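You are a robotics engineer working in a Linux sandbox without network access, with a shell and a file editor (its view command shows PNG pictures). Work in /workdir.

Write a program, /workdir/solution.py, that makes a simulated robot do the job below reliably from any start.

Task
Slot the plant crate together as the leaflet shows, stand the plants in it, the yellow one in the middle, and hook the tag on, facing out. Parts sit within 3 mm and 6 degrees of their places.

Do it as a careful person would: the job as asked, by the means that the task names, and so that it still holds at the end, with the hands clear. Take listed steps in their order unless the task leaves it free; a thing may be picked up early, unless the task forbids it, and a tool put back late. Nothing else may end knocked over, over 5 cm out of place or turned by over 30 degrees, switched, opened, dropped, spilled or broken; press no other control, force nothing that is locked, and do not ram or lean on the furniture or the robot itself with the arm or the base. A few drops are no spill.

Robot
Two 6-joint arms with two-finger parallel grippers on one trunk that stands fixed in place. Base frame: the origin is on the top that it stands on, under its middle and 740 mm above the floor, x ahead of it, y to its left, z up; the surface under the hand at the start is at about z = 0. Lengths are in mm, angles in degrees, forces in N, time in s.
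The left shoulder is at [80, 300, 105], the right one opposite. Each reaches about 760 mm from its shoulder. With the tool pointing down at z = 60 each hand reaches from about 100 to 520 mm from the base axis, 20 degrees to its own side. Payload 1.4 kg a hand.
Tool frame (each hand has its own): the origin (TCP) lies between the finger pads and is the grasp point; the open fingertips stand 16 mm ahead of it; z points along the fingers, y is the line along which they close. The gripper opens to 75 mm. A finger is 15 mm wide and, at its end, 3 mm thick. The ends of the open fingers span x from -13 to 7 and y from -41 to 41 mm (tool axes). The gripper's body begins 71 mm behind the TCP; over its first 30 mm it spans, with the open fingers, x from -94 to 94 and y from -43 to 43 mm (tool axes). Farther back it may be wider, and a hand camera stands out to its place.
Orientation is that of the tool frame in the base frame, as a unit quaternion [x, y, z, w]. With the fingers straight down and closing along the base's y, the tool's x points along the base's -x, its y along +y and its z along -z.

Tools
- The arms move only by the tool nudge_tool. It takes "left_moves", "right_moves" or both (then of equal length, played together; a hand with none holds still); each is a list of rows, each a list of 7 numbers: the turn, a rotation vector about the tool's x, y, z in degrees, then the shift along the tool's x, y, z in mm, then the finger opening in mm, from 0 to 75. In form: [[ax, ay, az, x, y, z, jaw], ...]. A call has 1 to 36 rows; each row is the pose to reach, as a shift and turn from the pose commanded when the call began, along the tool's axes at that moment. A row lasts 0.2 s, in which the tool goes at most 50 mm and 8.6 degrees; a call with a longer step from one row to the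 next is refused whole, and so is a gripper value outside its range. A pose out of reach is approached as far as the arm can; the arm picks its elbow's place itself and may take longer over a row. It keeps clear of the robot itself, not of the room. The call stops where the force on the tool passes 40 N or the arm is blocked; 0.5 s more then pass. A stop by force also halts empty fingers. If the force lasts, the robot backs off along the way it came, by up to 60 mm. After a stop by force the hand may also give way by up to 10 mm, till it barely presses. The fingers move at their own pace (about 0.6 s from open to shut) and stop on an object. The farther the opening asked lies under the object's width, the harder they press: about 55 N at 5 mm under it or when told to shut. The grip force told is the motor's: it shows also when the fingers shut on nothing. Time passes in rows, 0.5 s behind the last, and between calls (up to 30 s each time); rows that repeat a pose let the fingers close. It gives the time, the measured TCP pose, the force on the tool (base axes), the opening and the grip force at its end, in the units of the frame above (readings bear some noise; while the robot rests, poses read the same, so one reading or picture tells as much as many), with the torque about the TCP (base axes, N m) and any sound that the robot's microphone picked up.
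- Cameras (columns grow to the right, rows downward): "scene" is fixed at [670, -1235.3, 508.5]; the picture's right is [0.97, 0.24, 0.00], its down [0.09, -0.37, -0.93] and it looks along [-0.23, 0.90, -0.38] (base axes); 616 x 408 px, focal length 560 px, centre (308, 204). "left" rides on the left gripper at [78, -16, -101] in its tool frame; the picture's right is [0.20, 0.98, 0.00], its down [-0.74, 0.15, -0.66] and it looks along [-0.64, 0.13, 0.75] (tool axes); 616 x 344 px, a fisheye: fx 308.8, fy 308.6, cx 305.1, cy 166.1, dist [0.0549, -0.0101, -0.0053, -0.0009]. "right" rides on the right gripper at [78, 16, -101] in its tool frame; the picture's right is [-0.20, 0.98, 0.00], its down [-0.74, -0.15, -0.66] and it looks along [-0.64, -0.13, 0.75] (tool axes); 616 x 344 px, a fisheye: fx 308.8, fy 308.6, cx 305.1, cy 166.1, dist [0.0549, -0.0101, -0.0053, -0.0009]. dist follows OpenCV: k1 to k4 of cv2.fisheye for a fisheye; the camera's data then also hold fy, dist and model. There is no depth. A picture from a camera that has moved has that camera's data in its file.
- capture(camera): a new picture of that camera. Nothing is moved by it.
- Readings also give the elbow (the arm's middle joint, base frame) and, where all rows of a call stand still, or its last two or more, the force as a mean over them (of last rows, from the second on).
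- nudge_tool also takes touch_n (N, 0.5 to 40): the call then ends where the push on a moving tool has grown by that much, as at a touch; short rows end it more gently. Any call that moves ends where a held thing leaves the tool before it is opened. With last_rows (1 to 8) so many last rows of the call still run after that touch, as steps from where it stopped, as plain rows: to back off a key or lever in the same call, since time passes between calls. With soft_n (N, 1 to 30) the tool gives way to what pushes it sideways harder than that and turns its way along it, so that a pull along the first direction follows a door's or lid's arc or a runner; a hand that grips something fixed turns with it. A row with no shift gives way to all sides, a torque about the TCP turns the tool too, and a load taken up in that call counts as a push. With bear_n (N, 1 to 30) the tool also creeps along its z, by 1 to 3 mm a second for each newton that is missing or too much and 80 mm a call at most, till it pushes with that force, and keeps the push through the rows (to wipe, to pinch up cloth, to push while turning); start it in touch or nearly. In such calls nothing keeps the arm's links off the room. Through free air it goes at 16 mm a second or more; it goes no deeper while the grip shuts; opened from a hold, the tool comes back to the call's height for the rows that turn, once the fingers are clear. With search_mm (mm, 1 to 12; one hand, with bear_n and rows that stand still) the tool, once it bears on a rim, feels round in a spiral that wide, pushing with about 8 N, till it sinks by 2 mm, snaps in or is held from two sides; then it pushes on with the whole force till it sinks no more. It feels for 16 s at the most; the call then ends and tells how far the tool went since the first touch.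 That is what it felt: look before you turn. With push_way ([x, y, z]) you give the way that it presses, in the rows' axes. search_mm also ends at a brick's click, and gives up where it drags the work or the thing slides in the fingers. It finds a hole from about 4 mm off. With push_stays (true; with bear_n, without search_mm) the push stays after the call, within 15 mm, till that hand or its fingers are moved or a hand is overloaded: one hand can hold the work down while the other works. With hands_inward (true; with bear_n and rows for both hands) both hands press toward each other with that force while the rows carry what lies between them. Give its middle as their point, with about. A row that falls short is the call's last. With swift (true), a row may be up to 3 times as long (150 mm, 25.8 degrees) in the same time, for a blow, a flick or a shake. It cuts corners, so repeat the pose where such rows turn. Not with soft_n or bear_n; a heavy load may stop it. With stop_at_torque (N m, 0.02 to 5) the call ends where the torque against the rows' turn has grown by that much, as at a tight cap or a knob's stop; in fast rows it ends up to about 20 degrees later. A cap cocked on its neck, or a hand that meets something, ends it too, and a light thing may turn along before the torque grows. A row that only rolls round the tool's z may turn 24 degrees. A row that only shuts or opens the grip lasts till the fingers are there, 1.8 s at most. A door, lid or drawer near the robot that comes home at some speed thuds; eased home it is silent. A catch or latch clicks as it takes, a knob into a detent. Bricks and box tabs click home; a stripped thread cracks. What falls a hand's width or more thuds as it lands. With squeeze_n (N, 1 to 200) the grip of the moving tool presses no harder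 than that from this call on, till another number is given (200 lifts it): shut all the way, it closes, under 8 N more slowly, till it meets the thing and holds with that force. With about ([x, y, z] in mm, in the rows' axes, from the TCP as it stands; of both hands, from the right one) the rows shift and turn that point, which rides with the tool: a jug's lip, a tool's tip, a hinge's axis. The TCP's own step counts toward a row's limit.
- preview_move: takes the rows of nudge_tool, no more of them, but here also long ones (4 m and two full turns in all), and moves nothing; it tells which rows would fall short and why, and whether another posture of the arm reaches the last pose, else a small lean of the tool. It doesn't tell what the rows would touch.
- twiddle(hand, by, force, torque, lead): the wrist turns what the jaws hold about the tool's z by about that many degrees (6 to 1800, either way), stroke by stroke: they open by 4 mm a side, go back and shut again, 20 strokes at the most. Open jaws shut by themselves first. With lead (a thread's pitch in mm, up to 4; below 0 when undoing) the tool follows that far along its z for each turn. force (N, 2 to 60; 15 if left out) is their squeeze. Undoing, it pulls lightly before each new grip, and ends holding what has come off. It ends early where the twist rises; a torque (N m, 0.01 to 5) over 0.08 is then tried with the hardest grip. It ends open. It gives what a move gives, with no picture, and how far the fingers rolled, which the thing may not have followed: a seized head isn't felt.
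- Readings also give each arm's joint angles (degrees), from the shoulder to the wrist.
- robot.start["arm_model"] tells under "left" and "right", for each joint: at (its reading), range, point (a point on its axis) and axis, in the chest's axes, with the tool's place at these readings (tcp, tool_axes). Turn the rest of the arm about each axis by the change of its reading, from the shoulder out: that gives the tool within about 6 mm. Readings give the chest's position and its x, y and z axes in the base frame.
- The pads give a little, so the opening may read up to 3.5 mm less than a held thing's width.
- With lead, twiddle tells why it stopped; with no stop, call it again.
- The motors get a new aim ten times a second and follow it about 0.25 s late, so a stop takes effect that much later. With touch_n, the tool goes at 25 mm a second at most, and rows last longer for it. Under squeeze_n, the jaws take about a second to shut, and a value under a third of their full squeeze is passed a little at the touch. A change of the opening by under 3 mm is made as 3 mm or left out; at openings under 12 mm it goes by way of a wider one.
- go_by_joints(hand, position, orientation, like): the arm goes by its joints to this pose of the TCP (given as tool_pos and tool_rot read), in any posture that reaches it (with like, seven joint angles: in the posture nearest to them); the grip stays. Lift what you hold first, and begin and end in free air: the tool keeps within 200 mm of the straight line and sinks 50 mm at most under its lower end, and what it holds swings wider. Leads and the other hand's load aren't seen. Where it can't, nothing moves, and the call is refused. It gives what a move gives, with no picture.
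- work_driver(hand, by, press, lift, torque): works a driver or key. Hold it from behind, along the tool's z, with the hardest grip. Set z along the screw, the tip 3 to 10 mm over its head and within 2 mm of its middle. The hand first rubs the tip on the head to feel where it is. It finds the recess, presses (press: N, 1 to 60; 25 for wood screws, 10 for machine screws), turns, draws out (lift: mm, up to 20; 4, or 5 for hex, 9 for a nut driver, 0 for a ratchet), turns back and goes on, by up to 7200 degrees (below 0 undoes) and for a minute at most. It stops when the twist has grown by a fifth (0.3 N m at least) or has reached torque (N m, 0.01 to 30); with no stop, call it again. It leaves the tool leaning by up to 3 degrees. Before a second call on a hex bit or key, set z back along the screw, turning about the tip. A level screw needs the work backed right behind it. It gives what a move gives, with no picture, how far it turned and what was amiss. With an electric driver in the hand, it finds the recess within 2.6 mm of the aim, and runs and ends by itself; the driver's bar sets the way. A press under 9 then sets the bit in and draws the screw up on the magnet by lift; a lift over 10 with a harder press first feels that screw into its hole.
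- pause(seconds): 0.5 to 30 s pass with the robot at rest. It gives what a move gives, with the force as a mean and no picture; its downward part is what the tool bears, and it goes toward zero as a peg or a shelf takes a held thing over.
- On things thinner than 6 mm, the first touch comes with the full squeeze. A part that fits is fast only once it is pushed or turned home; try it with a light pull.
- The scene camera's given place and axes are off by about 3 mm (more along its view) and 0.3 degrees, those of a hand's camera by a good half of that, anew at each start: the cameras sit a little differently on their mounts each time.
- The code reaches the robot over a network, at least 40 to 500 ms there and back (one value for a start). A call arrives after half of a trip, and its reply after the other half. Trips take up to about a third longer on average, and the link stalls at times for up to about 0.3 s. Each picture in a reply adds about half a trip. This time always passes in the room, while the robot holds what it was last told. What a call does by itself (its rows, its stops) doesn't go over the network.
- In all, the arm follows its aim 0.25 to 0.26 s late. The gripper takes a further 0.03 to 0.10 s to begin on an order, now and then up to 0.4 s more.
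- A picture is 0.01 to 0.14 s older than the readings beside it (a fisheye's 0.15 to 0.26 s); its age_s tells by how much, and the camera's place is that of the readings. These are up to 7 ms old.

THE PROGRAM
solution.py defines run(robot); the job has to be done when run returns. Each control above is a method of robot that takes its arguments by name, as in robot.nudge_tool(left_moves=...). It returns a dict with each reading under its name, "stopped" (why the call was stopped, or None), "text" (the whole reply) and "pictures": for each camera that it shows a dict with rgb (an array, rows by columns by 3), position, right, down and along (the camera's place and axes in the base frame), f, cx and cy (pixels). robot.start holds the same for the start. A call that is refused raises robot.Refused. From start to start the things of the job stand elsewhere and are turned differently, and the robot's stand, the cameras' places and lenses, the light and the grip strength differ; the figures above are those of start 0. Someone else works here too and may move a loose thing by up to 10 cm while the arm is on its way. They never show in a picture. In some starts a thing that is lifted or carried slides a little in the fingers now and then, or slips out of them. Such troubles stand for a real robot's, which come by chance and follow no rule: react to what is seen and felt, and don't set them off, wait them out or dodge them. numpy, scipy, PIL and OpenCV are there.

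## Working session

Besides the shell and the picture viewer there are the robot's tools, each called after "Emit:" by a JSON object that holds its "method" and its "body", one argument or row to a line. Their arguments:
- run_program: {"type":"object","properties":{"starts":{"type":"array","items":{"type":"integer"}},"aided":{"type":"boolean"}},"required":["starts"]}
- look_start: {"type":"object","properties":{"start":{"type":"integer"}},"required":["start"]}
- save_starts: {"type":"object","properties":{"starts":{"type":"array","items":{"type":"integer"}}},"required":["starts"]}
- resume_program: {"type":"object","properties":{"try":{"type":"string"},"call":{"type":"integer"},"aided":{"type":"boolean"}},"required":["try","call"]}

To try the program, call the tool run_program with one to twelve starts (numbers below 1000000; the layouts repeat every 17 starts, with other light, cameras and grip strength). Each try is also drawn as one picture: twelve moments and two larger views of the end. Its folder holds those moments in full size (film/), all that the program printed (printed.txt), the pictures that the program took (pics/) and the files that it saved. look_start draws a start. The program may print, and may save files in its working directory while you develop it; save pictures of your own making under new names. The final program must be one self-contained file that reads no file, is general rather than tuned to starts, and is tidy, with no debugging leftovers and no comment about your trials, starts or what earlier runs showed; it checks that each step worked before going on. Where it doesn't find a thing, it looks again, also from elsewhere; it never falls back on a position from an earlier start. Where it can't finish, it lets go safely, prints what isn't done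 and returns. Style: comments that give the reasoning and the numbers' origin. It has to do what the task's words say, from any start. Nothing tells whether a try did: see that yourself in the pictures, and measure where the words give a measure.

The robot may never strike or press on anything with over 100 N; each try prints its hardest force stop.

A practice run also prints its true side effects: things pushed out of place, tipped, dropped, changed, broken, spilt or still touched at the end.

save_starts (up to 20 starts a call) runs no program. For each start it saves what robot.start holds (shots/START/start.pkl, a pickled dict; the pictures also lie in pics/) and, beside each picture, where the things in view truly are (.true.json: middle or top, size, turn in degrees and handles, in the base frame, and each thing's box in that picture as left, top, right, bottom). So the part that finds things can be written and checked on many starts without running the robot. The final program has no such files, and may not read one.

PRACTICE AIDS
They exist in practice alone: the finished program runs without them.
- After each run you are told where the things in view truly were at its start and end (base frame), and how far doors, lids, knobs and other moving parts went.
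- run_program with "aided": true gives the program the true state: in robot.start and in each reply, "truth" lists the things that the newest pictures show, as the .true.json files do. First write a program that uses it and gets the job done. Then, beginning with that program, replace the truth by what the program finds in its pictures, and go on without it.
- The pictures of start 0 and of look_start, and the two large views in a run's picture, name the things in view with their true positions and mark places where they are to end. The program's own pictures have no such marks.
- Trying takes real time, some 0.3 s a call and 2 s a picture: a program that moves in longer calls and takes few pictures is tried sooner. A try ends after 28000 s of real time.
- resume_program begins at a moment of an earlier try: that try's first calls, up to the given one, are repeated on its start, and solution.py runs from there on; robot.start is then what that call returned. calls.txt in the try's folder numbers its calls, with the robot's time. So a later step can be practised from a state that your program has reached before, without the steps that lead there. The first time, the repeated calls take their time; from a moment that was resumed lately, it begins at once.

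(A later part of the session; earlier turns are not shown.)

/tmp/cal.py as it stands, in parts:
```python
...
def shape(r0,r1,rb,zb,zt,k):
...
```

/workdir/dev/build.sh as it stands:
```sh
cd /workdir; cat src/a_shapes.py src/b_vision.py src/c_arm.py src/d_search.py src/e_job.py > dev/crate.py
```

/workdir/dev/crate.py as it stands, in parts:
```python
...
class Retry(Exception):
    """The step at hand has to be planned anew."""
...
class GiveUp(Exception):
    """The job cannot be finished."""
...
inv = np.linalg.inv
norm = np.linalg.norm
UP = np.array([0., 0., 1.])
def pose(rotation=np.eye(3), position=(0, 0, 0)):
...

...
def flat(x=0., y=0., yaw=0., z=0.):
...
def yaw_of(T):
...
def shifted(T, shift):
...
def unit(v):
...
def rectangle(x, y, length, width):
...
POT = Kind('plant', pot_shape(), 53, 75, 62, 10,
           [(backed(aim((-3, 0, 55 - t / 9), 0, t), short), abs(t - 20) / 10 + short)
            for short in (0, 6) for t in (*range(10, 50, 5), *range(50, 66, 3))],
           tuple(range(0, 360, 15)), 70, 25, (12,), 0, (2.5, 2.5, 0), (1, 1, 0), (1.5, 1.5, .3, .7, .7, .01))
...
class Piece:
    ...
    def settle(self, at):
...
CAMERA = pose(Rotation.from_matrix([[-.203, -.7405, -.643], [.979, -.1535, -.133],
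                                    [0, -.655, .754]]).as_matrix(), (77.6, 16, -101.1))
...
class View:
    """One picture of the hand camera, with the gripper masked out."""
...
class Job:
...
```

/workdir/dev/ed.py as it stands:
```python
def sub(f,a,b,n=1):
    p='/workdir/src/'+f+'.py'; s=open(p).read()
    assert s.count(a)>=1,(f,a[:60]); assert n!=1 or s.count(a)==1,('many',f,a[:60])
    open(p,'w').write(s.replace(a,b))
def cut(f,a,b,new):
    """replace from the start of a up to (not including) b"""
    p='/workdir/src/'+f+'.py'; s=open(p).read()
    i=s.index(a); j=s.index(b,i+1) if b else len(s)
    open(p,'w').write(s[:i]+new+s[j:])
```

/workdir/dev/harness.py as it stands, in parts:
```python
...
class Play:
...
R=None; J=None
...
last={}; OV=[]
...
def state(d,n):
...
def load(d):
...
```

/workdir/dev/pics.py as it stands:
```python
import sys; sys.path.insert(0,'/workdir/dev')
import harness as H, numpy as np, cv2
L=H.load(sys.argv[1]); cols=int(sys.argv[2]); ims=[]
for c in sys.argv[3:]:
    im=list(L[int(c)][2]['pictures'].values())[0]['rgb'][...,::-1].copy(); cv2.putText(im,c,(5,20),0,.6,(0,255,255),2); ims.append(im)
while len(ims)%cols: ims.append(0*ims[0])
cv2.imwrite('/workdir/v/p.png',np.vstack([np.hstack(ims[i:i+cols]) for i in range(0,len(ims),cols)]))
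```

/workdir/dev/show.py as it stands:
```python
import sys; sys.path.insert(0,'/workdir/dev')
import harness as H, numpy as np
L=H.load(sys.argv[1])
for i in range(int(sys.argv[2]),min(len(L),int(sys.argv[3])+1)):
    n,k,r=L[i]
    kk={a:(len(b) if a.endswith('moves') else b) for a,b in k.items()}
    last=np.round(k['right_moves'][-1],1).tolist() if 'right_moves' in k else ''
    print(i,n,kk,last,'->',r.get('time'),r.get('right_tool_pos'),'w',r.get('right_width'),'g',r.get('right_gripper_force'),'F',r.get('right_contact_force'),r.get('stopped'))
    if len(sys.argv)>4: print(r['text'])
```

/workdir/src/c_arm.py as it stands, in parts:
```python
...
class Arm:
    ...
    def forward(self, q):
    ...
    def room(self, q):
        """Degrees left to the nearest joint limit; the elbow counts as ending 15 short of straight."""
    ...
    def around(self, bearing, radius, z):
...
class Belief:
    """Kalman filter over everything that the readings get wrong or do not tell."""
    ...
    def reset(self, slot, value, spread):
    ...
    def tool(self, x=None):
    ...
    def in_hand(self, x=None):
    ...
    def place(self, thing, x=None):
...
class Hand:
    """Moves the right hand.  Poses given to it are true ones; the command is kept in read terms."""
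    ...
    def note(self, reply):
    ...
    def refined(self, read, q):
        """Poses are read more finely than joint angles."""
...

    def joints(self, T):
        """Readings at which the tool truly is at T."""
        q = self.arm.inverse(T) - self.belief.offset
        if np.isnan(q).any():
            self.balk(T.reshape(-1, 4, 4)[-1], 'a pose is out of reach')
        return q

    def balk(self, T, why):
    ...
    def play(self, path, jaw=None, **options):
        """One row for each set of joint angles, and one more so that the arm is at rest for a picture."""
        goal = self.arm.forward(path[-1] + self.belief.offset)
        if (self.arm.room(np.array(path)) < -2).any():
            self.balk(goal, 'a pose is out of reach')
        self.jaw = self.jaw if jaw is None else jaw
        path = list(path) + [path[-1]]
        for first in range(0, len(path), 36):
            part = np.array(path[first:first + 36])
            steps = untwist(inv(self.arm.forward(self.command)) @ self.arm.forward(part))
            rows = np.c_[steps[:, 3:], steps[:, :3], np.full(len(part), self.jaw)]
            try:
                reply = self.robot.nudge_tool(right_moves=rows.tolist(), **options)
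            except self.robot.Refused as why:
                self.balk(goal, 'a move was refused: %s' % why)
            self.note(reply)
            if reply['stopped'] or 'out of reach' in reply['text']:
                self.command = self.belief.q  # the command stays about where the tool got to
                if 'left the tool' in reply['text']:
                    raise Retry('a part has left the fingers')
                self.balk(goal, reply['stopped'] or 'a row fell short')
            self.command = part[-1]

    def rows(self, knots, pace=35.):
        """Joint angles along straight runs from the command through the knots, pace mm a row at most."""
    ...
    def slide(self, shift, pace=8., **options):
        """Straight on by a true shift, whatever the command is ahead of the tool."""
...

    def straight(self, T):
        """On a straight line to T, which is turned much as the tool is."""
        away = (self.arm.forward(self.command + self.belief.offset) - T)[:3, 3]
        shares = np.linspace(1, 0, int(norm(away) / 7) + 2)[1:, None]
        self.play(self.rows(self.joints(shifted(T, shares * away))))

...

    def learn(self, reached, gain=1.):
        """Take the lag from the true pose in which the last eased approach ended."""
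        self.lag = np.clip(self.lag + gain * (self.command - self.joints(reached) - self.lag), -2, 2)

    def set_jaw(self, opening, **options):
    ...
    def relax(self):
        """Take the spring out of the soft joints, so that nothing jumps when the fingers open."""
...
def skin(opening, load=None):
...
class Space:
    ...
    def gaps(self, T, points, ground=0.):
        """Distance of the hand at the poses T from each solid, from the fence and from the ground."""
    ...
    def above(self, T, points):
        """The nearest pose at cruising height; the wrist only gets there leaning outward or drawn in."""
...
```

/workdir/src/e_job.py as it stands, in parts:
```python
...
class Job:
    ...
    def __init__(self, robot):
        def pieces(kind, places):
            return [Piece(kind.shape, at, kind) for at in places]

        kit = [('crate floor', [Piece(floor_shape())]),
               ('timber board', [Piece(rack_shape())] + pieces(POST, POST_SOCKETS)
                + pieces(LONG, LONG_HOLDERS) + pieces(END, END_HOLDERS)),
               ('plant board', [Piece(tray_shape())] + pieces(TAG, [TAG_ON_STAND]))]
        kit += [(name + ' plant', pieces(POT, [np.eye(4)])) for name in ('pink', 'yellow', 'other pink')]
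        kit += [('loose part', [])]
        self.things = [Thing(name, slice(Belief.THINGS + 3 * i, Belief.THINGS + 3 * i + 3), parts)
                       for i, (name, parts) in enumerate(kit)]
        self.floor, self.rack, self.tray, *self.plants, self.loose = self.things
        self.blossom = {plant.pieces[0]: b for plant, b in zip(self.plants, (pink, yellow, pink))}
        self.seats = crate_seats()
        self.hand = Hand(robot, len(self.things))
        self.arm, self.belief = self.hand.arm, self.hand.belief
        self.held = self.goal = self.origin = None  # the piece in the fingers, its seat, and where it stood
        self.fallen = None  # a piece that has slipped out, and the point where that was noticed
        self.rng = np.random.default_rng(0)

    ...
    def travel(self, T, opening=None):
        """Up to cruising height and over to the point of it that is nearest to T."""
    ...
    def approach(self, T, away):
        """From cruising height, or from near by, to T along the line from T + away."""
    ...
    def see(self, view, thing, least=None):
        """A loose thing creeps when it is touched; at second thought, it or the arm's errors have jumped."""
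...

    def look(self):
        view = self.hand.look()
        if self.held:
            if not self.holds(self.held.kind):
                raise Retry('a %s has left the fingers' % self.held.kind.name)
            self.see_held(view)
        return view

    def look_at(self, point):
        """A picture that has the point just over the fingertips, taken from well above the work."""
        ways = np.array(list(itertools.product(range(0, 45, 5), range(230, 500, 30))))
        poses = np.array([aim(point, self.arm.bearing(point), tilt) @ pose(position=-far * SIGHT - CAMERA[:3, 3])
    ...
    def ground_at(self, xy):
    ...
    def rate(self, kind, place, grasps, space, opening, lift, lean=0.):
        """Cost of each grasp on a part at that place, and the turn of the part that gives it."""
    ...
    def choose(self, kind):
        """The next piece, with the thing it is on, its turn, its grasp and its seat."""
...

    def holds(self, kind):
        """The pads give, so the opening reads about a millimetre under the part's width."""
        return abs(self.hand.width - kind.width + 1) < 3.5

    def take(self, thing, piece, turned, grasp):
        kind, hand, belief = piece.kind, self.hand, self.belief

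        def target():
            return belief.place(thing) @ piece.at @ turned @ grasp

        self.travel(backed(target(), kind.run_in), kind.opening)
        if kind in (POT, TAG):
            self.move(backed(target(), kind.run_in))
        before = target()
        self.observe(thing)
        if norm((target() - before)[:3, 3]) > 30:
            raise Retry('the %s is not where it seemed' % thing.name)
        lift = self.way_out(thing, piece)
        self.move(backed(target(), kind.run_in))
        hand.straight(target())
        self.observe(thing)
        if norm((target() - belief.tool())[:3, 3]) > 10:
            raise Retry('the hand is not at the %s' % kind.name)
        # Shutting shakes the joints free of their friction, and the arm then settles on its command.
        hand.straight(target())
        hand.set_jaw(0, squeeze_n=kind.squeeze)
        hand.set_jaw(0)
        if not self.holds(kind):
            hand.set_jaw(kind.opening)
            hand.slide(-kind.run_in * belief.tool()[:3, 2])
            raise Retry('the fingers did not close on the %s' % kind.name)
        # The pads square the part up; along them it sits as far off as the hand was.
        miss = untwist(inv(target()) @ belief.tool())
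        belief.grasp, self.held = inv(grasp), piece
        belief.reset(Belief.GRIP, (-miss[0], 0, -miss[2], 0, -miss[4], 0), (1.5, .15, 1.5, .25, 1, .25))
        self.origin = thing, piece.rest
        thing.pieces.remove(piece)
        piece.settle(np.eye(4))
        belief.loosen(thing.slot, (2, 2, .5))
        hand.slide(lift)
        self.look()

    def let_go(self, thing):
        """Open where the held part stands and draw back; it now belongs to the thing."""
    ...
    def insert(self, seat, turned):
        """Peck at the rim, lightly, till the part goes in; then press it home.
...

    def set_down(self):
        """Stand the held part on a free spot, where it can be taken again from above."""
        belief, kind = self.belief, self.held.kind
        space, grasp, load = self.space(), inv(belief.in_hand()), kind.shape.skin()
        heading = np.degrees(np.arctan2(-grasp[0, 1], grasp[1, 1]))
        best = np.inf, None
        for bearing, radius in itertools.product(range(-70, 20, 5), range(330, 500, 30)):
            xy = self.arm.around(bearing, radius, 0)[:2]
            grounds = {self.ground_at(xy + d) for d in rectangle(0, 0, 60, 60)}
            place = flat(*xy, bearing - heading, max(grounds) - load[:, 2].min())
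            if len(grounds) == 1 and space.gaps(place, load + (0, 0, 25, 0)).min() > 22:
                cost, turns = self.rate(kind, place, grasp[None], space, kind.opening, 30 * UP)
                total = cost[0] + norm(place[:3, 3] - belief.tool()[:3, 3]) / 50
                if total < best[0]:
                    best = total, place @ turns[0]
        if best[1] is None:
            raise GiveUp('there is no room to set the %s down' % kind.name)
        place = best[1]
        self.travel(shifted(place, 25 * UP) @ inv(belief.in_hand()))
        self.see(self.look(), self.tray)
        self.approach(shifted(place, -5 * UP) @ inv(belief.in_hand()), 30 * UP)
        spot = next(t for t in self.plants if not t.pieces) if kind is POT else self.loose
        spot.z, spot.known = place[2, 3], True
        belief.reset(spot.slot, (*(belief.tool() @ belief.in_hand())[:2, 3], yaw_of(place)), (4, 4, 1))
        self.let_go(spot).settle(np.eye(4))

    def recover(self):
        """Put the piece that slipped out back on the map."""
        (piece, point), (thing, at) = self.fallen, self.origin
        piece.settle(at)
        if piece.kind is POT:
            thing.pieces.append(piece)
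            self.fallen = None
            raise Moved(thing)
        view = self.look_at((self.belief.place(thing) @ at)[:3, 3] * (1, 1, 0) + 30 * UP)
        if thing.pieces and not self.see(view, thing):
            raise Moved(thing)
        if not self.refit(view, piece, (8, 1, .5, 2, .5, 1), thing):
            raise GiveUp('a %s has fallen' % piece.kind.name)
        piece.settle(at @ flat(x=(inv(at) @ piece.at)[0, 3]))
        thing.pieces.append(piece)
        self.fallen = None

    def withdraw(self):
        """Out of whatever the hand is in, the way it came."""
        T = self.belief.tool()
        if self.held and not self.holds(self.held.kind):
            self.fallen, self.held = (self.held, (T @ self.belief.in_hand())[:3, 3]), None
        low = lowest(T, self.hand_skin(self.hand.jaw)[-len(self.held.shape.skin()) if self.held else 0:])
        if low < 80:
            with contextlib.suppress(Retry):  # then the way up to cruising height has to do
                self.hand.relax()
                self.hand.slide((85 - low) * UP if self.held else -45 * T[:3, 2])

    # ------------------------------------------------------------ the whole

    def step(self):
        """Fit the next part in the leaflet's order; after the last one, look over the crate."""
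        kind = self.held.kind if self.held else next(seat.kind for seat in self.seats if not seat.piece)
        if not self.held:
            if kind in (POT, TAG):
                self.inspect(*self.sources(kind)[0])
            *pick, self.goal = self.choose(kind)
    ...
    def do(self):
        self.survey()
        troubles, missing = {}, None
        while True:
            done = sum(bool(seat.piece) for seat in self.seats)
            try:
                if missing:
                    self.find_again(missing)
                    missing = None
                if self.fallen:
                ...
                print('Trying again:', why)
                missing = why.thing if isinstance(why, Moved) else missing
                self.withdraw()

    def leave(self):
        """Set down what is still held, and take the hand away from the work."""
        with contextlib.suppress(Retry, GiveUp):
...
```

```bash
cd /workdir; cp /tmp/s16.pkl runs/017_start16/states.pkl; cp /tmp/s10.pkl runs/017_start10/states.pkl; cat > /tmp/rp.py <<'E'
import sys; sys.path.insert(0,'/workdir/dev')
import harness as H, crate as C, numpy as np, io
d=sys.argv[1]; n=int(sys.argv[2])
st=C.Hand.straight; ob=C.Job.observe
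def straight(s,T):
    st(s,T); H.last['T']=T
    print('[%d] straight: tool-target'%(len(H.R.log)-1),(s.belief.tool()-T)[:3,3],'cmd-q',np.round(s.command-s.belief.q,2),'q',s.belief.q)
C.Hand.straight=straight
def observe(s,t):
    a=s.belief.tool(); b=s.belief.place(t); r=ob(s,t)
    if t in s.plants: print('[%d] observe: tool moved'%(len(H.R.log)-1),(s.belief.tool()-a)[:3,3],'pot moved',(s.belief.place(t)-b)[:3,3],'off',s.belief.offset)
    return r
C.Job.observe=observe
L=H.load(d); H.R=H.Play(L); H.R.log=L[:n+1]
J=H.state(d,n)
*pick,J.goal=J.choose(C.POT)
try: J.take(*pick)
except Exception as e: print(repr(e))
E
python3 /tmp/rp.py 017_start16 336; grep TAKE runs/017_start16/detail.txt | tail -12;  python3 /tmp/rp.py 017_start10 337; grep TAKE runs/017_start10/detail.txt | tail -9
```

```text
[339] observe: tool moved [ 0.6  0.5 -1. ] pot moved [-0.2 -0.1  0. ] off [-0.1  0.5 -1.  -2.7 -0.6 -0.9]
[341] straight: tool-target [-2.2 -0.  -3.9] cmd-q [ 0.1 -1.7  3.3 -2.9  0.3  0.2] q [-18.4  68.4  26.6  36.5  87.7  -1.3]
[342] observe: tool moved [ 4.9 -4.1 19.8] pot moved [-0.9  0.5  0. ] off [-0.1 -0.2 -1.3 -3.4 -0.5 -0.8]
Retry('the hand is not at the plant')
[242] TAKE end slat timber board [ 58.  -20.3] heading 0 tilt 15 t 405.9 cpu 116
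[275] TAKE plant pink plant [0. 0.] heading 0 tilt 30 t 465.0 cpu 134
[305] TAKE plant other pink plant [0. 0.] heading 15 tilt 50 t 523.1 cpu 146
[336] TAKE plant yellow plant [0. 0.] heading -15 tilt 53 t 580.5 cpu 156
[347] TAKE plant yellow plant [0. 0.] heading -15 tilt 53 t 596.9 cpu 159
[358] TAKE plant yellow plant [0. 0.] heading -15 tilt 53 t 613.5 cpu 162
[369] TAKE plant yellow plant [0. 0.] heading -15 tilt 53 t 630.4 cpu 165
[380] TAKE plant yellow plant [0. 0.] heading -15 tilt 53 t 647.0 cpu 167
[391] TAKE plant yellow plant [0. 0.] heading -15 tilt 53 t 663.0 cpu 170
[402] TAKE plant yellow plant [0. 0.] heading -15 tilt 53 t 679.5 cpu 172
[413] TAKE plant yellow plant [0. 0.] heading -15 tilt 53 t 695.9 cpu 175
[446] TAKE tag plant board [  0.3 -99.8] heading -1 tilt 38 t 757.4 cpu 186
[340] observe: tool moved [ 0.5 -2.1 -2.1] pot moved [-0.2  0.1  0. ] off [-0.1  0.3 -0.5 -2.4 -0.7  0.3]
[342] straight: tool-target [-1.9  2.5 -7.5] cmd-q [-0.3 -1.9  2.9 -2.3 -0.5 -0.1] q [ -5.9  72.2  21.4  36.7 110.6  13.6]
[343] observe: tool moved [ 6.1 -0.6 31. ] pot moved [-5.4 -0.4  0. ] off [-0.2 -1.5 -1.3 -3.  -0.9  0.2]
Retry('the hand is not at the plant')
[337] TAKE plant other pink plant [0. 0.] heading -30 tilt 56 t 557.0 cpu 147
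[348] TAKE plant other pink plant [0. 0.] heading -30 tilt 56 t 574.8 cpu 151
[359] TAKE plant other pink plant [0. 0.] heading -30 tilt 56 t 593.0 cpu 156
[370] TAKE plant other pink plant [0. 0.] heading -30 tilt 56 t 610.9 cpu 160
[381] TAKE plant other pink plant [0. 0.] heading -30 tilt 56 t 628.4 cpu 164
[392] TAKE plant other pink plant [0. 0.] heading -30 tilt 56 t 645.9 cpu 168
[403] TAKE plant other pink plant [0. 0.] heading -30 tilt 56 t 663.2 cpu 172
[414] TAKE plant other pink plant [0. 0.] heading -30 tilt 56 t 680.9 cpu 175
[425] TAKE plant other pink plant [0. 0.] heading -30 tilt 56 t 698.4 cpu 180
```

```bash
cd /workdir; grep -E "^\[(41[3-9]|42[0-4])\]" runs/017_start16/detail.txt | cut -c1-140; python3 dev/show.py 017_start16 415 423 | cut -c1-170; python3 dev/pics.py 017_start16 2 339 342 416 419; ls runs/017_start16/film runs/017_start10/film
```

```text
[413]     blooms yellow 0.91 True
[413]   see yellow plant n121 0.91 d0 [ 711.3 -508.6   -0.1] off [-0.1 -0.5  0.5 -3.3 -0.5 -0.9] 
[413]   see plant board n221 0.92 d0 [ 654.3 -483.8  -33.6] off [-0.1 -0.5  0.4 -3.2 -0.5 -0.8] 
[413] TAKE plant yellow plant [0. 0.] heading -15 tilt 53 t 695.9 cpu 175
[416]     blooms yellow 0.83 True
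[416]   see yellow plant n112 0.94 d1 [ 711.1 -508.8   -0.1] off [-0.1 -0.3  0.4 -3.2 -0.7 -1. ] 
[419]     blooms yellow 0.61 True
[419]   see yellow plant n90 0.95 d3 [ 710.7 -508.6   -0.1] off [-0.1 -0.9  0.1 -3.4 -0.6 -1. ] 
[424]   held n77 0.66 d8 [-13.6  -0.1  -2.2   0.3  -0.9  -0.3] mount [0.  0.4 0.8] w 51.3 
[424]  miss [-0.3 -0.4  0.4 -0.1  0.  -0.1] w 51.3
415 nudge_tool {'right_moves': 2} [0.0, -0.0, -0.0, 11.8, -0.1, 10.0, 75.0] -> 700.3 [642.7, -488.4, 97.2] w 74.8 g 0.0 F [-0.3, -0.3, 1.2] None
416 capture {'camera': 'right'}  -> None None w None g None F None None
417 nudge_tool {'right_moves': 2} [0.2, -0.2, 0.1, -1.6, -0.6, -1.2, 75.0] -> 701.8 [642.5, -488.7, 94.9] w 74.8 g 0.0 F [-1.1, 0.9, -0.6] None
418 nudge_tool {'right_moves': 12} [0.0, -0.0, -0.0, -3.3, 0.7, 69.7, 75.0] -> 705.0 [696.6, -505.4, 56.7] w 74.8 g 0.0 F [12.5, -4.3, 0.8] None
419 capture {'camera': 'right'}  -> None None w None g None F None None
420 nudge_tool {'right_moves': 3} [-0.1, 1.1, 0.1, 9.0, 0.5, 4.2, 75.0] -> 707.2 [691.8, -503.1, 39.1] w 74.8 g 0.1 F [-5.0, 1.4, -0.6] None
421 nudge_tool {'right_moves': 3, 'squeeze_n': 10} [0.0, 0.0, 0.0, 0.0, -0.0, 0.0, 0.0] -> 710.1 [692.6, -502.9, 41.3] w 51.3 g 8.4 F [-1.2, -1.0, -0.3] None
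422 nudge_tool {'right_moves': 3} [0.0, 0.0, 0.0, 0.0, -0.0, 0.0, 0.0] -> 711.4 [692.6, -502.9, 41.3] w 51.3 g 8.3 F [-2.0, 0.6, -0.4] None
423 nudge_tool {'right_moves': 5} [-0.0, -0.0, 0.0, -11.3, 0.6, -25.3, 0.0] -> 713.0 [680.5, -499.3, 55.6] w 51.3 g 8.2 F [9.4, -4.0, -0.4] None
runs/017_start10/film:
00_0s.png
01_24s.png
02_79s.png
03_111s.png
04_144s.png
05_185s.png
06_235s.png
07_297s.png
08_372s.png
09_488s.png
10_604s.png
11_716s.png

runs/017_start16/film:
00_0s.png
01_22s.png
02_89s.png
03_121s.png
04_155s.png
05_197s.png
06_275s.png
07_341s.png
08_425s.png
09_529s.png
10_731s.png
11_823s.png
```

View /workdir/v/p.png

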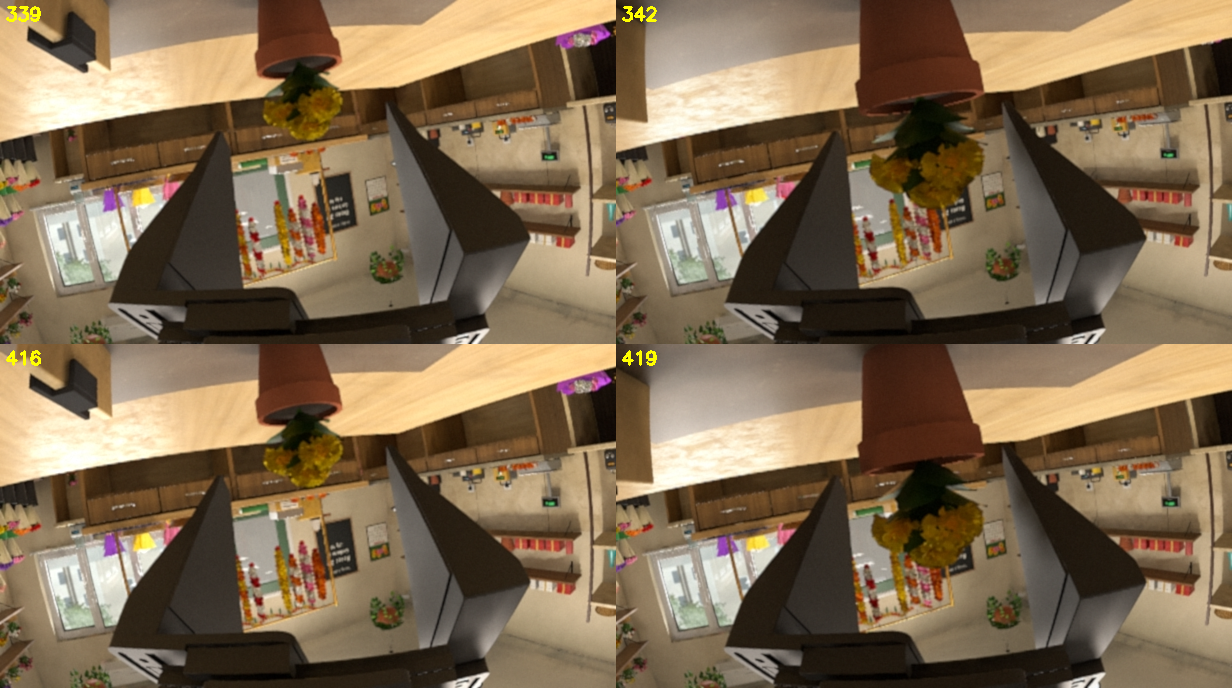

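```bash
cd /workdir; cat > dev/still.py <<'E'
import sys,pickle; sys.path.insert(0,'/workdir/dev')
import crate as C, numpy as np
from scipy.spatial.transform import Rotation as Ro
for d in sys.argv[1:]:
    L=pickle.load(open('%s/log.pkl'%d,'rb')); out=[]; ds=[]
    rd=lambda r:C.pose(Ro.from_quat(r['right_tool_rot']).as_matrix(),r['right_tool_pos'])
    for i,(n,k,r) in enumerate(L):
        if n=='capture' and L[i-1][0]=='nudge_tool':
            p=r['pictures']['right']; T=rd(L[i-1][2])@C.CAMERA
            e=np.array(p['position'])-T[:3,3]; ds.append((i,*e,p.get('age_s')))
    ds=np.array(ds); e=np.linalg.norm(ds[:,1:4],axis=1)
    print(d,'pct',np.percentile(e,[50,80,90,95]).round(2),'age',ds[:,4].mean().round(2),' '.join('%d:%.1f'%(i,v) for i,v in zip(ds[:,0],e) if v>1.2))
E
python3 dev/still.py runs/017_start1[01246] runs/017_start2* runs/015_start[489]
```

```text
runs/017_start10 pct [0.67 0.84 0.96 1.26] age 0.24 184:1.6 301:1.6 337:1.8 343:1.9 354:1.6 376:2.3 387:2.1 398:2.3
runs/017_start11 pct [0.74 0.9  1.01 1.11] age 0.24 40:1.2 188:1.4 208:1.7 248:1.3 318:1.3 382:1.4
runs/017_start12 pct [0.86 1.04 1.12 1.22] age 0.18 5:1.4 32:1.4 149:1.6 218:1.2 297:1.3 315:1.2 348:1.5 383:1.2 391:1.2
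runs/017_start14 pct [0.71 0.86 0.99 1.03] age 0.24 171:1.3 190:1.2 203:1.3 235:1.2 282:1.3 371:1.3
runs/017_start16 pct [0.6  0.78 0.91 1.33] age 0.22 7:1.2 155:1.3 275:1.2 319:1.4 342:5.0 353:1.3 364:1.7 375:2.8 386:1.8 391:1.6 397:1.3 419:5.4
runs/017_start24 pct [0.71 0.84 0.93 1.01] age 0.19 
runs/017_start26 pct [0.84 1.   1.08 1.18] age 0.19 59:1.3 269:1.2 273:1.2 385:1.4 397:1.3 403:1.4
runs/015_start4 pct [0.6  0.73 0.82 0.91] age 0.24 
runs/015_start8 pct [0.78 0.94 1.01 1.1 ] age 0.23 5:1.2 81:1.5 380:1.3
runs/015_start9 pct [0.64 0.83 0.9  0.96] age 0.17 
```

```bash
cd /workdir; cat > /tmp/e2.py <<'E'
import sys; sys.path.insert(0,'/workdir/dev')
from ed import *
cut('c_arm',"""    def look(self):""","""    def joints(self""","""    def look(self):
        \"\"\"A picture is older than its readings, so it only counts once the soft arm has stopped swinging.\"\"\"
        for _ in range(4):
            view = View(self.robot.capture(camera='right')['pictures']['right'], self.width)
            before, self.belief.q = self.belief.q, self.refined(view.read_pose @ inv(CAMERA), self.belief.q)
            if norm((self.arm.forward(self.belief.q) - self.arm.forward(before))[:3, 3]) < 1.3:
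                break
            self.note(self.robot.pause(seconds=1))
        return view

""")
cut('c_arm',"""    def straight(self, T):""","""    def learn(self""","""    def line(self, T, away):
        \"\"\"Joint angles from T + away to T; slow at the end, or the stretched arm swings by a centimetre.\"\"\"
        far = norm(away)
        distances = np.r_[np.arange(far, 14, -7), np.arange(min(14, far), 0, -2), 0]
        return self.joints(shifted(T, distances[:, None] * unit(away)))

    def straight(self, T, rest=0):
        \"\"\"To T, which is turned much as the tool is, and stay there for so many rows.\"\"\"
        line = self.line(T, (self.arm.forward(self.command + self.belief.offset) - T)[:3, 3])
        self.play(self.rows(line) + rest * [line[-1]])

    def ease(self, T, away, lead=()):
        \"\"\"Come in straight from T + away, each joint from the same side every time.

        The joints stick and slip by over a millimetre in small moves, but such an approach
        ends at the same lag behind the command to about 0.3 mm, and the lag can be learnt.
        \"\"\"
        line = self.line(T, away) + self.lag
        swing = [line[0] + share * self.DITHER for share in (0, 1, 1, .66, .33)]
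        self.play(self.rows([*lead, line[0]], 20) + swing + list(line))

""")
sub('e_job',"""        hand.straight(target())
        self.observe(thing)
        if norm((target() - belief.tool())[:3, 3]) > 10:
            raise Retry('the hand is not at the %s' % kind.name)
""","""        hand.straight(target(), 5)
        self.observe(thing)
        if norm((target() - belief.tool())[:3, 3]) > 12:
            hand.balk(target(), 'the hand is not at the %s' % kind.name)
""")
cut('e_job',"""    def holds(self, kind):""","""    def take(self""","""    def holds(self):
        return abs(self.hand.width - self.gripped) < 3

""")
sub('e_job',"""        if not self.holds(kind):
""","""        if abs(hand.width - kind.width + 1) > 3.5:  # the pads give by about a millimetre
""")
sub('e_job',"""        belief.grasp, self.held = inv(grasp), piece
""","""        belief.grasp, self.held, self.gripped = inv(grasp), piece, hand.width
""")
sub('e_job',"""            if not self.holds(self.held.kind):
                raise Retry('a %s has left the fingers' % self.held.kind.name)""","""            if not self.holds():
                raise Retry('a %s has slipped' % self.held.kind.name)""")
sub('e_job',"""        self.fallen = None  # a piece""","""        self.gripped = 0.  # the opening at which it was taken
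        self.fallen = None  # a piece""")
cut('e_job',"""    def set_down(self):""","""    def recover(self""","""    def spot(self, xy, yaw, space, air):
        \"\"\"Pose of the held part standing at xy, if the ground is even there and it has that much air.\"\"\"
        load = self.held.shape.skin()
        grounds = {self.ground_at(xy + d) for d in rectangle(0, 0, 30 + air, 30 + air)}
        place = flat(*xy, yaw, max(grounds) - load[:, 2].min())
        if len(grounds) == 1 and space.gaps(place, load + (0, 0, 25, 0)).min() > min(air, 22):
            return place

    def set_down(self):
        \"\"\"Stand the held part on a free spot, where it can be taken again from above.\"\"\"
        belief, kind = self.belief, self.held.kind
        space, grasp = self.space(), inv(belief.in_hand())
        heading = np.degrees(np.arctan2(-grasp[0, 1], grasp[1, 1]))
        best = np.inf, None
        for bearing, radius in itertools.product(range(-70, 20, 5), range(330, 500, 30)):
            place = self.spot(self.arm.around(bearing, radius, 0)[:2], bearing - heading, space, 30)
            if place is not None:
                cost, turns = self.rate(kind, place, grasp[None], space, kind.opening, 30 * UP)
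                total = cost[0] + norm(place[:3, 3] - belief.tool()[:3, 3]) / 50
                if total < best[0]:
                    best = total, place @ turns[0]
        if best[1] is None:
            raise GiveUp('there is no room to set the %s down' % kind.name)
        place = best[1]
        self.travel(shifted(place, 25 * UP) @ inv(belief.in_hand()))
        self.see(self.look(), self.tray)
        self.approach(shifted(place, -5 * UP) @ inv(belief.in_hand()), 30 * UP)
        self.stand(place)

    def stand(self, place):
        \"\"\"Let go of the held part, which stands by itself about at that place.\"\"\"
        belief = self.belief
        thing = next(t for t in self.plants if not t.pieces) if self.held.kind is POT else self.loose
        thing.z, thing.known = place[2, 3], True
        belief.reset(thing.slot, (*(belief.tool() @ belief.in_hand())[:2, 3], yaw_of(place)), (4, 4, 1))
        self.let_go(thing).settle(np.eye(4))

    def save_plant(self):
        \"\"\"The pot has slid down and hangs by its flowers: stand it up, right here if there is room.\"\"\"
        belief = self.belief
        belief.grasp = inv(belief.tool()) @ shifted(belief.tool() @ belief.in_hand(), -22 * UP)
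        belief.reset(Belief.GRIP, 0, (6, 2, 6, 3, 6, 3))
        self.gripped = self.hand.width
        self.look()
        T = belief.tool() @ belief.in_hand()
        place = self.spot(T[:2, 3], yaw_of(T), self.space(), 4)
        if place is None:
            return self.set_down()
        self.hand.slide((place[2, 3] - T[2, 3] - 2) * UP, 4)
        self.stand(place)

""")
sub('e_job',"""        T = self.belief.tool()
        if self.held and not self.holds(self.held.kind):
            self.fallen, self.held = (self.held, (T @ self.belief.in_hand())[:3, 3]), None
""","""        T = self.belief.tool()
        if self.held:
            self.hand.set_jaw(0)  # if the part has slipped, the fingers may still be closing
        if self.held and not self.holds():
            if self.held.kind is POT and self.hand.width > 25:
                return self.save_plant()
            self.fallen, self.held = (self.held, (T @ self.belief.in_hand())[:3, 3]), None
""")
cut('e_job',"""        if low < 80:
            with""","""    # ------------------------------------------------------------ the whole""","""        if low < 80:
            self.hand.relax()
            self.hand.slide((85 - low) * UP if self.held else -45 * T[:3, 2])

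""")
sub('e_job',"""                missing = why.thing if isinstance(why, Moved) else missing
                self.withdraw()
""","""                missing = why.thing if isinstance(why, Moved) else missing
                with contextlib.suppress(Retry):  # then the way up to cruising height has to do
                    self.withdraw()
""")
sub('e_job',"""                self.withdraw()
                self.set_down()
""","""                self.withdraw()
            if self.held:
                self.set_down()
""")
sub('c_arm',"raise Retry('a part has left the fingers')","raise Retry('a part has slipped')")
E
python3 /tmp/e2.py; sh dev/build.sh;  python3 -c "import sys; sys.path.insert(0,'dev'); import crate"; sed -n '/def withdraw/,$p' src/e_job.py
```

```text
    def withdraw(self):
        """Out of whatever the hand is in, the way it came."""
        T = self.belief.tool()
        if self.held:
            self.hand.set_jaw(0)  # if the part has slipped, the fingers may still be closing
        if self.held and not self.holds():
            if self.held.kind is POT and self.hand.width > 25:
                return self.save_plant()
            self.fallen, self.held = (self.held, (T @ self.belief.in_hand())[:3, 3]), None
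        low = lowest(T, self.hand_skin(self.hand.jaw)[-len(self.held.shape.skin()) if self.held else 0:])
        if low < 80:
            self.hand.relax()
            self.hand.slide((85 - low) * UP if self.held else -45 * T[:3, 2])

    # ------------------------------------------------------------ the whole

    def step(self):
        """Fit the next part in the leaflet's order; after the last one, look over the crate."""
        kind = self.held.kind if self.held else next(seat.kind for seat in self.seats if not seat.piece)
        if not self.held:
            if kind in (POT, TAG):
                self.inspect(*self.sources(kind)[0])
            *pick, self.goal = self.choose(kind)
            self.take(*pick)
        self.put()

    def do(self):
        self.survey()
        troubles, missing = {}, None
        while True:
            done = sum(bool(seat.piece) for seat in self.seats)
            try:
                if missing:
                    self.find_again(missing)
                    missing = None
                if self.fallen:
                    self.recover()
                if done == len(self.seats):
                    view = self.inspect(self.floor, self.floor.pieces[0])
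                    for seat in self.seats:
                        self.confirm(view, seat)
                    return
                self.step()
            except Retry as why:
                troubles[done] = troubles.get(done, 0) + 1
                if troubles[done] > 8:
                    raise GiveUp(why)
                print('Trying again:', why)
                missing = why.thing if isinstance(why, Moved) else missing
                with contextlib.suppress(Retry):  # then the way up to cruising height has to do
                    self.withdraw()

    def leave(self):
        """Set down what is still held, and take the hand away from the work."""
        with contextlib.suppress(Retry, GiveUp):
            if self.held:
                self.withdraw()
            if self.held:
                self.set_down()
        with contextlib.suppress(Retry):
            self.travel(aim(self.arm.around(-30, 250, 180), -30, 13), self.hand.jaw if self.held else 75)


def run(robot):
    job = Job(robot)
    try:
        job.do()
        print('The crate is built, planted and tagged.')
    except (GiveUp, Retry) as why:
        left = [seat.kind.name for seat in job.seats if not seat.piece]
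        print('Stopped: %s.  Not done: %s.' % (why, ', '.join(left) or 'the last check'))
    job.leave()
```

Emit:
{"method": "run_program", "body": {
  "starts": [10,16,20,21,22,23,25,27,30,32,35,36]
}}

```text
start 10: the simulator could not run this start; take another

start 16: the simulator could not run this start; take another

start 20: the simulator could not run this start; take another

start 21: the simulator could not run this start; take another

start 22: the simulator could not run this start; take another

start 23: the simulator could not run this start; take another

start 25: the simulator could not run this start; take another

start 27: the simulator could not run this start; take another

start 30: the simulator could not run this start; take another

start 32: the simulator could not run this start; take another

start 35: the simulator could not run this start; take another

start 36: the simulator could not run this start; take another
```

```bash
cd /workdir; df -h . /tmp | cat; free -m; du -sh runs; ls runs | tail -5; cat solution.py; python3 -c "import solution; print('imports')"; ps aux --sort=-%mem | head -5 | cut -c1-150
```

```text
Filesystem      Size  Used Avail Use% Mounted on
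/dev/vda        252G  4.8G   77G   6% /
/dev/vda        252G  4.8G   77G   6% /
               total        used        free      shared  buff/cache   available
Mem:            3984         284        3785          13          77        3700
Swap:              0           0           0
3.2G	runs
018_start27
018_start30
018_start32
018_start35
018_start36
import sys; sys.path.insert(0,'/workdir/dev')
from harness import run
imports
USER       PID %CPU %MEM    VSZ   RSS TTY      STAT START   TIME COMMAND
root         1  0.3  0.3  66028 13776 ?        S<Ll 02:08   2:06 /process_api --firecracker-init --addr 0.0.0.0:2024 --max-ws-buffer-size 32768 --bloc
agent     9860  0.0  0.1   7112  4208 ?        R    11:50   0:00 ps aux --sort=-%mem
agent     9862  0.0  0.0   7696  3420 ?        S    11:50   0:00 cut -c1-150
```

```bash
cd /workdir; ls -la runs/018_start10 runs/018_start36; tail -3 runs/018_start10/* 2>/dev/null | cut -c1-200 | head -20
```

```text
runs/018_start10:
total 20
drwxr-xr-x  4 agent agent 4096 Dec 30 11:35 .
drwxr-xr-x 56 agent agent 4096 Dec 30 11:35 ..
drwxr-xr-x  2 agent agent 4096 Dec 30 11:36 .link
-rw-r--r--  1 agent agent    0 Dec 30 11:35 detail.txt
drwxr-xr-x  2 agent agent 4096 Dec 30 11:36 pics
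-rw-r--r--  1 agent agent    0 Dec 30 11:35 printed.txt
-rw-r--r--  1 agent agent   70 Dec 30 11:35 solution.py

runs/018_start36:
total 20
drwxr-xr-x  4 agent agent 4096 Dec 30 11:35 .
drwxr-xr-x 56 agent agent 4096 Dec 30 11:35 ..
drwxr-xr-x  2 agent agent 4096 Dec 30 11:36 .link
-rw-r--r--  1 agent agent    0 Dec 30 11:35 detail.txt
drwxr-xr-x  2 agent agent 4096 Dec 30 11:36 pics
-rw-r--r--  1 agent agent    0 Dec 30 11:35 printed.txt
-rw-r--r--  1 agent agent   70 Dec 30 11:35 solution.py
```

Emit:
{"method": "run_program", "body": {
  "starts": [10]
}}

```text
start 10: the program ran to its end; ended at 1681 s after 967 calls; force stops 0; side effects: none; picture: runs/019_start10/film.png
truly, at the start (base frame, mm): crate floor middle [416.0, -321.0, 10.0], turned -48.0 degrees; grooved corner post middle [87.0, -78.0, 44.0], turned -51.0 degrees; grooved corner post middle [119.0, -119.0, 44.0], turned 39.0 degrees; grooved corner post middle [152.0, -160.0, 44.0], turned 39.0 degrees; grooved corner post middle [184.0, -200.0, 44.0], turned -51.0 degrees; long slat middle [315.0, 4.0, 33.0], turned -51.0 degrees; long slat middle [268.0, -33.0, 33.0], turned -51.0 degrees; end slat middle [170.0, -38.0, 33.0], turned -51.0 degrees; end slat middle [242.0, -129.0, 33.0], turned -51.0 degrees; pink dwarf dianthus middle [619.0, -459.0, 54.0], turned 44.0 degrees; yellow dwarf dianthus middle [717.0, -531.0, 54.0], turned 114.0 degrees; pink dwarf dianthus middle [726.0, -425.0, 54.0], turned -176.0 degrees; chalk tag middle [596.0, -564.0, 34.0], turned -46.0 degrees; crate timber board middle [221.0, -71.0, 10.0], turned -51.0 degrees; plant crate leaflet middle [616.0, -27.0, 133.0], turned -48.0 degrees; crate plant board middle [668.0, -495.0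, 24.0], turned -46.0 degrees
truly, at the end (base frame, mm): crate floor middle [416.0, -321.0, 10.0], turned -48.0 degrees; grooved corner post middle [525.0, -374.0, 44.0], turned 132.0 degrees; grooved corner post middle [374.0, -208.0, 44.0], turned -138.0 degrees; grooved corner post middle [457.0, -434.0, 44.0], turned 42.0 degrees; grooved corner post middle [308.0, -268.0, 44.0], turned -48.0 degrees; long slat middle [380.0, -352.0, 45.0], turned 132.0 degrees; long slat middle [451.0, -288.0, 45.0], turned 132.0 degrees; end slat middle [494.0, -406.0, 45.0], turned -138.0 degrees; end slat middle [339.0, -236.0, 45.0], turned 42.0 degrees; pink dwarf dianthus middle [372.0, -274.0, 54.0], turned 101.0 degrees; yellow dwarf dianthus middle [416.0, -320.0, 54.0], turned 170.0 degrees; pink dwarf dianthus middle [459.0, -370.0, 54.0], turned -133.0 degrees; chalk tag middle [380.0, -351.0, 56.0], turned -48.0 degrees; plant crate leaflet middle [616.0, -27.0, 133.0], turned -48.0 degrees; crate timber board middle [221.0, -71.0, 10.0], turned -51.0 degrees; crate plant board middle [668.0, -495.0, 24.0], turned -46.0 degrees
Trying again: the post does not go in
Trying again: the post does not go in
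Trying again: the post does not go in
Trying again: the post does not go in
Trying again: the post does not go in
The crate is built, planted and tagged.
```

```bash
cd /workdir; grep -E "TAKE|INSERT|HOME|SAY|miss" runs/019_start10/detail.txt | head -30 | cut -c1-130; python3 dev/slips.py runs/019_start10 | cut -c1-400; grep -c pause runs/019_start10/calls.txt
```

```text
[38] TAKE post timber board [ -26. -110.] heading 180 tilt 15 t 31.6 cpu 47
[48]  miss [ 0.7 -0.6 -0.3  0.  -0.2  0.1] w 23.4
[51] INSERT post [-112.   45.] turn 0
[147] SAY Trying again: the post does not go in
[153] INSERT post [-112.   45.] turn 0
[245] SAY Trying again: the post does not go in
[251] INSERT post [-112.   45.] turn 0
[341] SAY Trying again: the post does not go in
[347] INSERT post [-112.   45.] turn 0
[431] SAY Trying again: the post does not go in
[437] INSERT post [-112.   45.] turn 0
[534] SAY Trying again: the post does not go in
[540] INSERT post [-112.   45.] turn 0
[606] HOME
[610] TAKE post timber board [  78. -110.] heading 0 tilt 5 t 1062.3 cpu 189
[620]  miss [-0.6  0.5 -0.9 -0.2 -0.2  0.1] w 23.4
[623] INSERT post [-112.  -45.] turn 0
[635] HOME
[639] TAKE post timber board [ -78.1 -110. ] heading 180 tilt 20 t 1104.5 cpu 192
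[649]  miss [ 0.3 -0.5 -0.6  0.1 -0.2  0.3] w 23.1
[652] INSERT post [112.  45.] turn 0
[664] HOME
[668] TAKE post timber board [  26.4 -109.7] heading 90 tilt 15 t 1154.9 cpu 197
[678]  miss [-0.4  0.2 -1.5  0.2  0.1  0. ] w 23.4
[681] INSERT post [112. -45.] turn 0
[695] HOME
[699] TAKE long slat timber board [ 0.2 60.3] heading -180 tilt 20 t 1202.2 cpu 202
[710]  miss [ 0.6 -0.4 -3.4  0.3  0.3 -0.2] w 5.2
[713] INSERT long slat [ 0.  47.5] turn 0
[725] HOME
runs/019_start10 437 post [ 1.4  2.4 -3.6]; 441 post [ 2.1 18.2 -0.7]; 710 long first [-1.3  3.3 -0.8]; 851 plant first [-1.3  5.2 -0.5]; 883 plant first [ 7.1 -1.   0.5]; 948 tag [ 2.6  0.7 -5.6]
9
```

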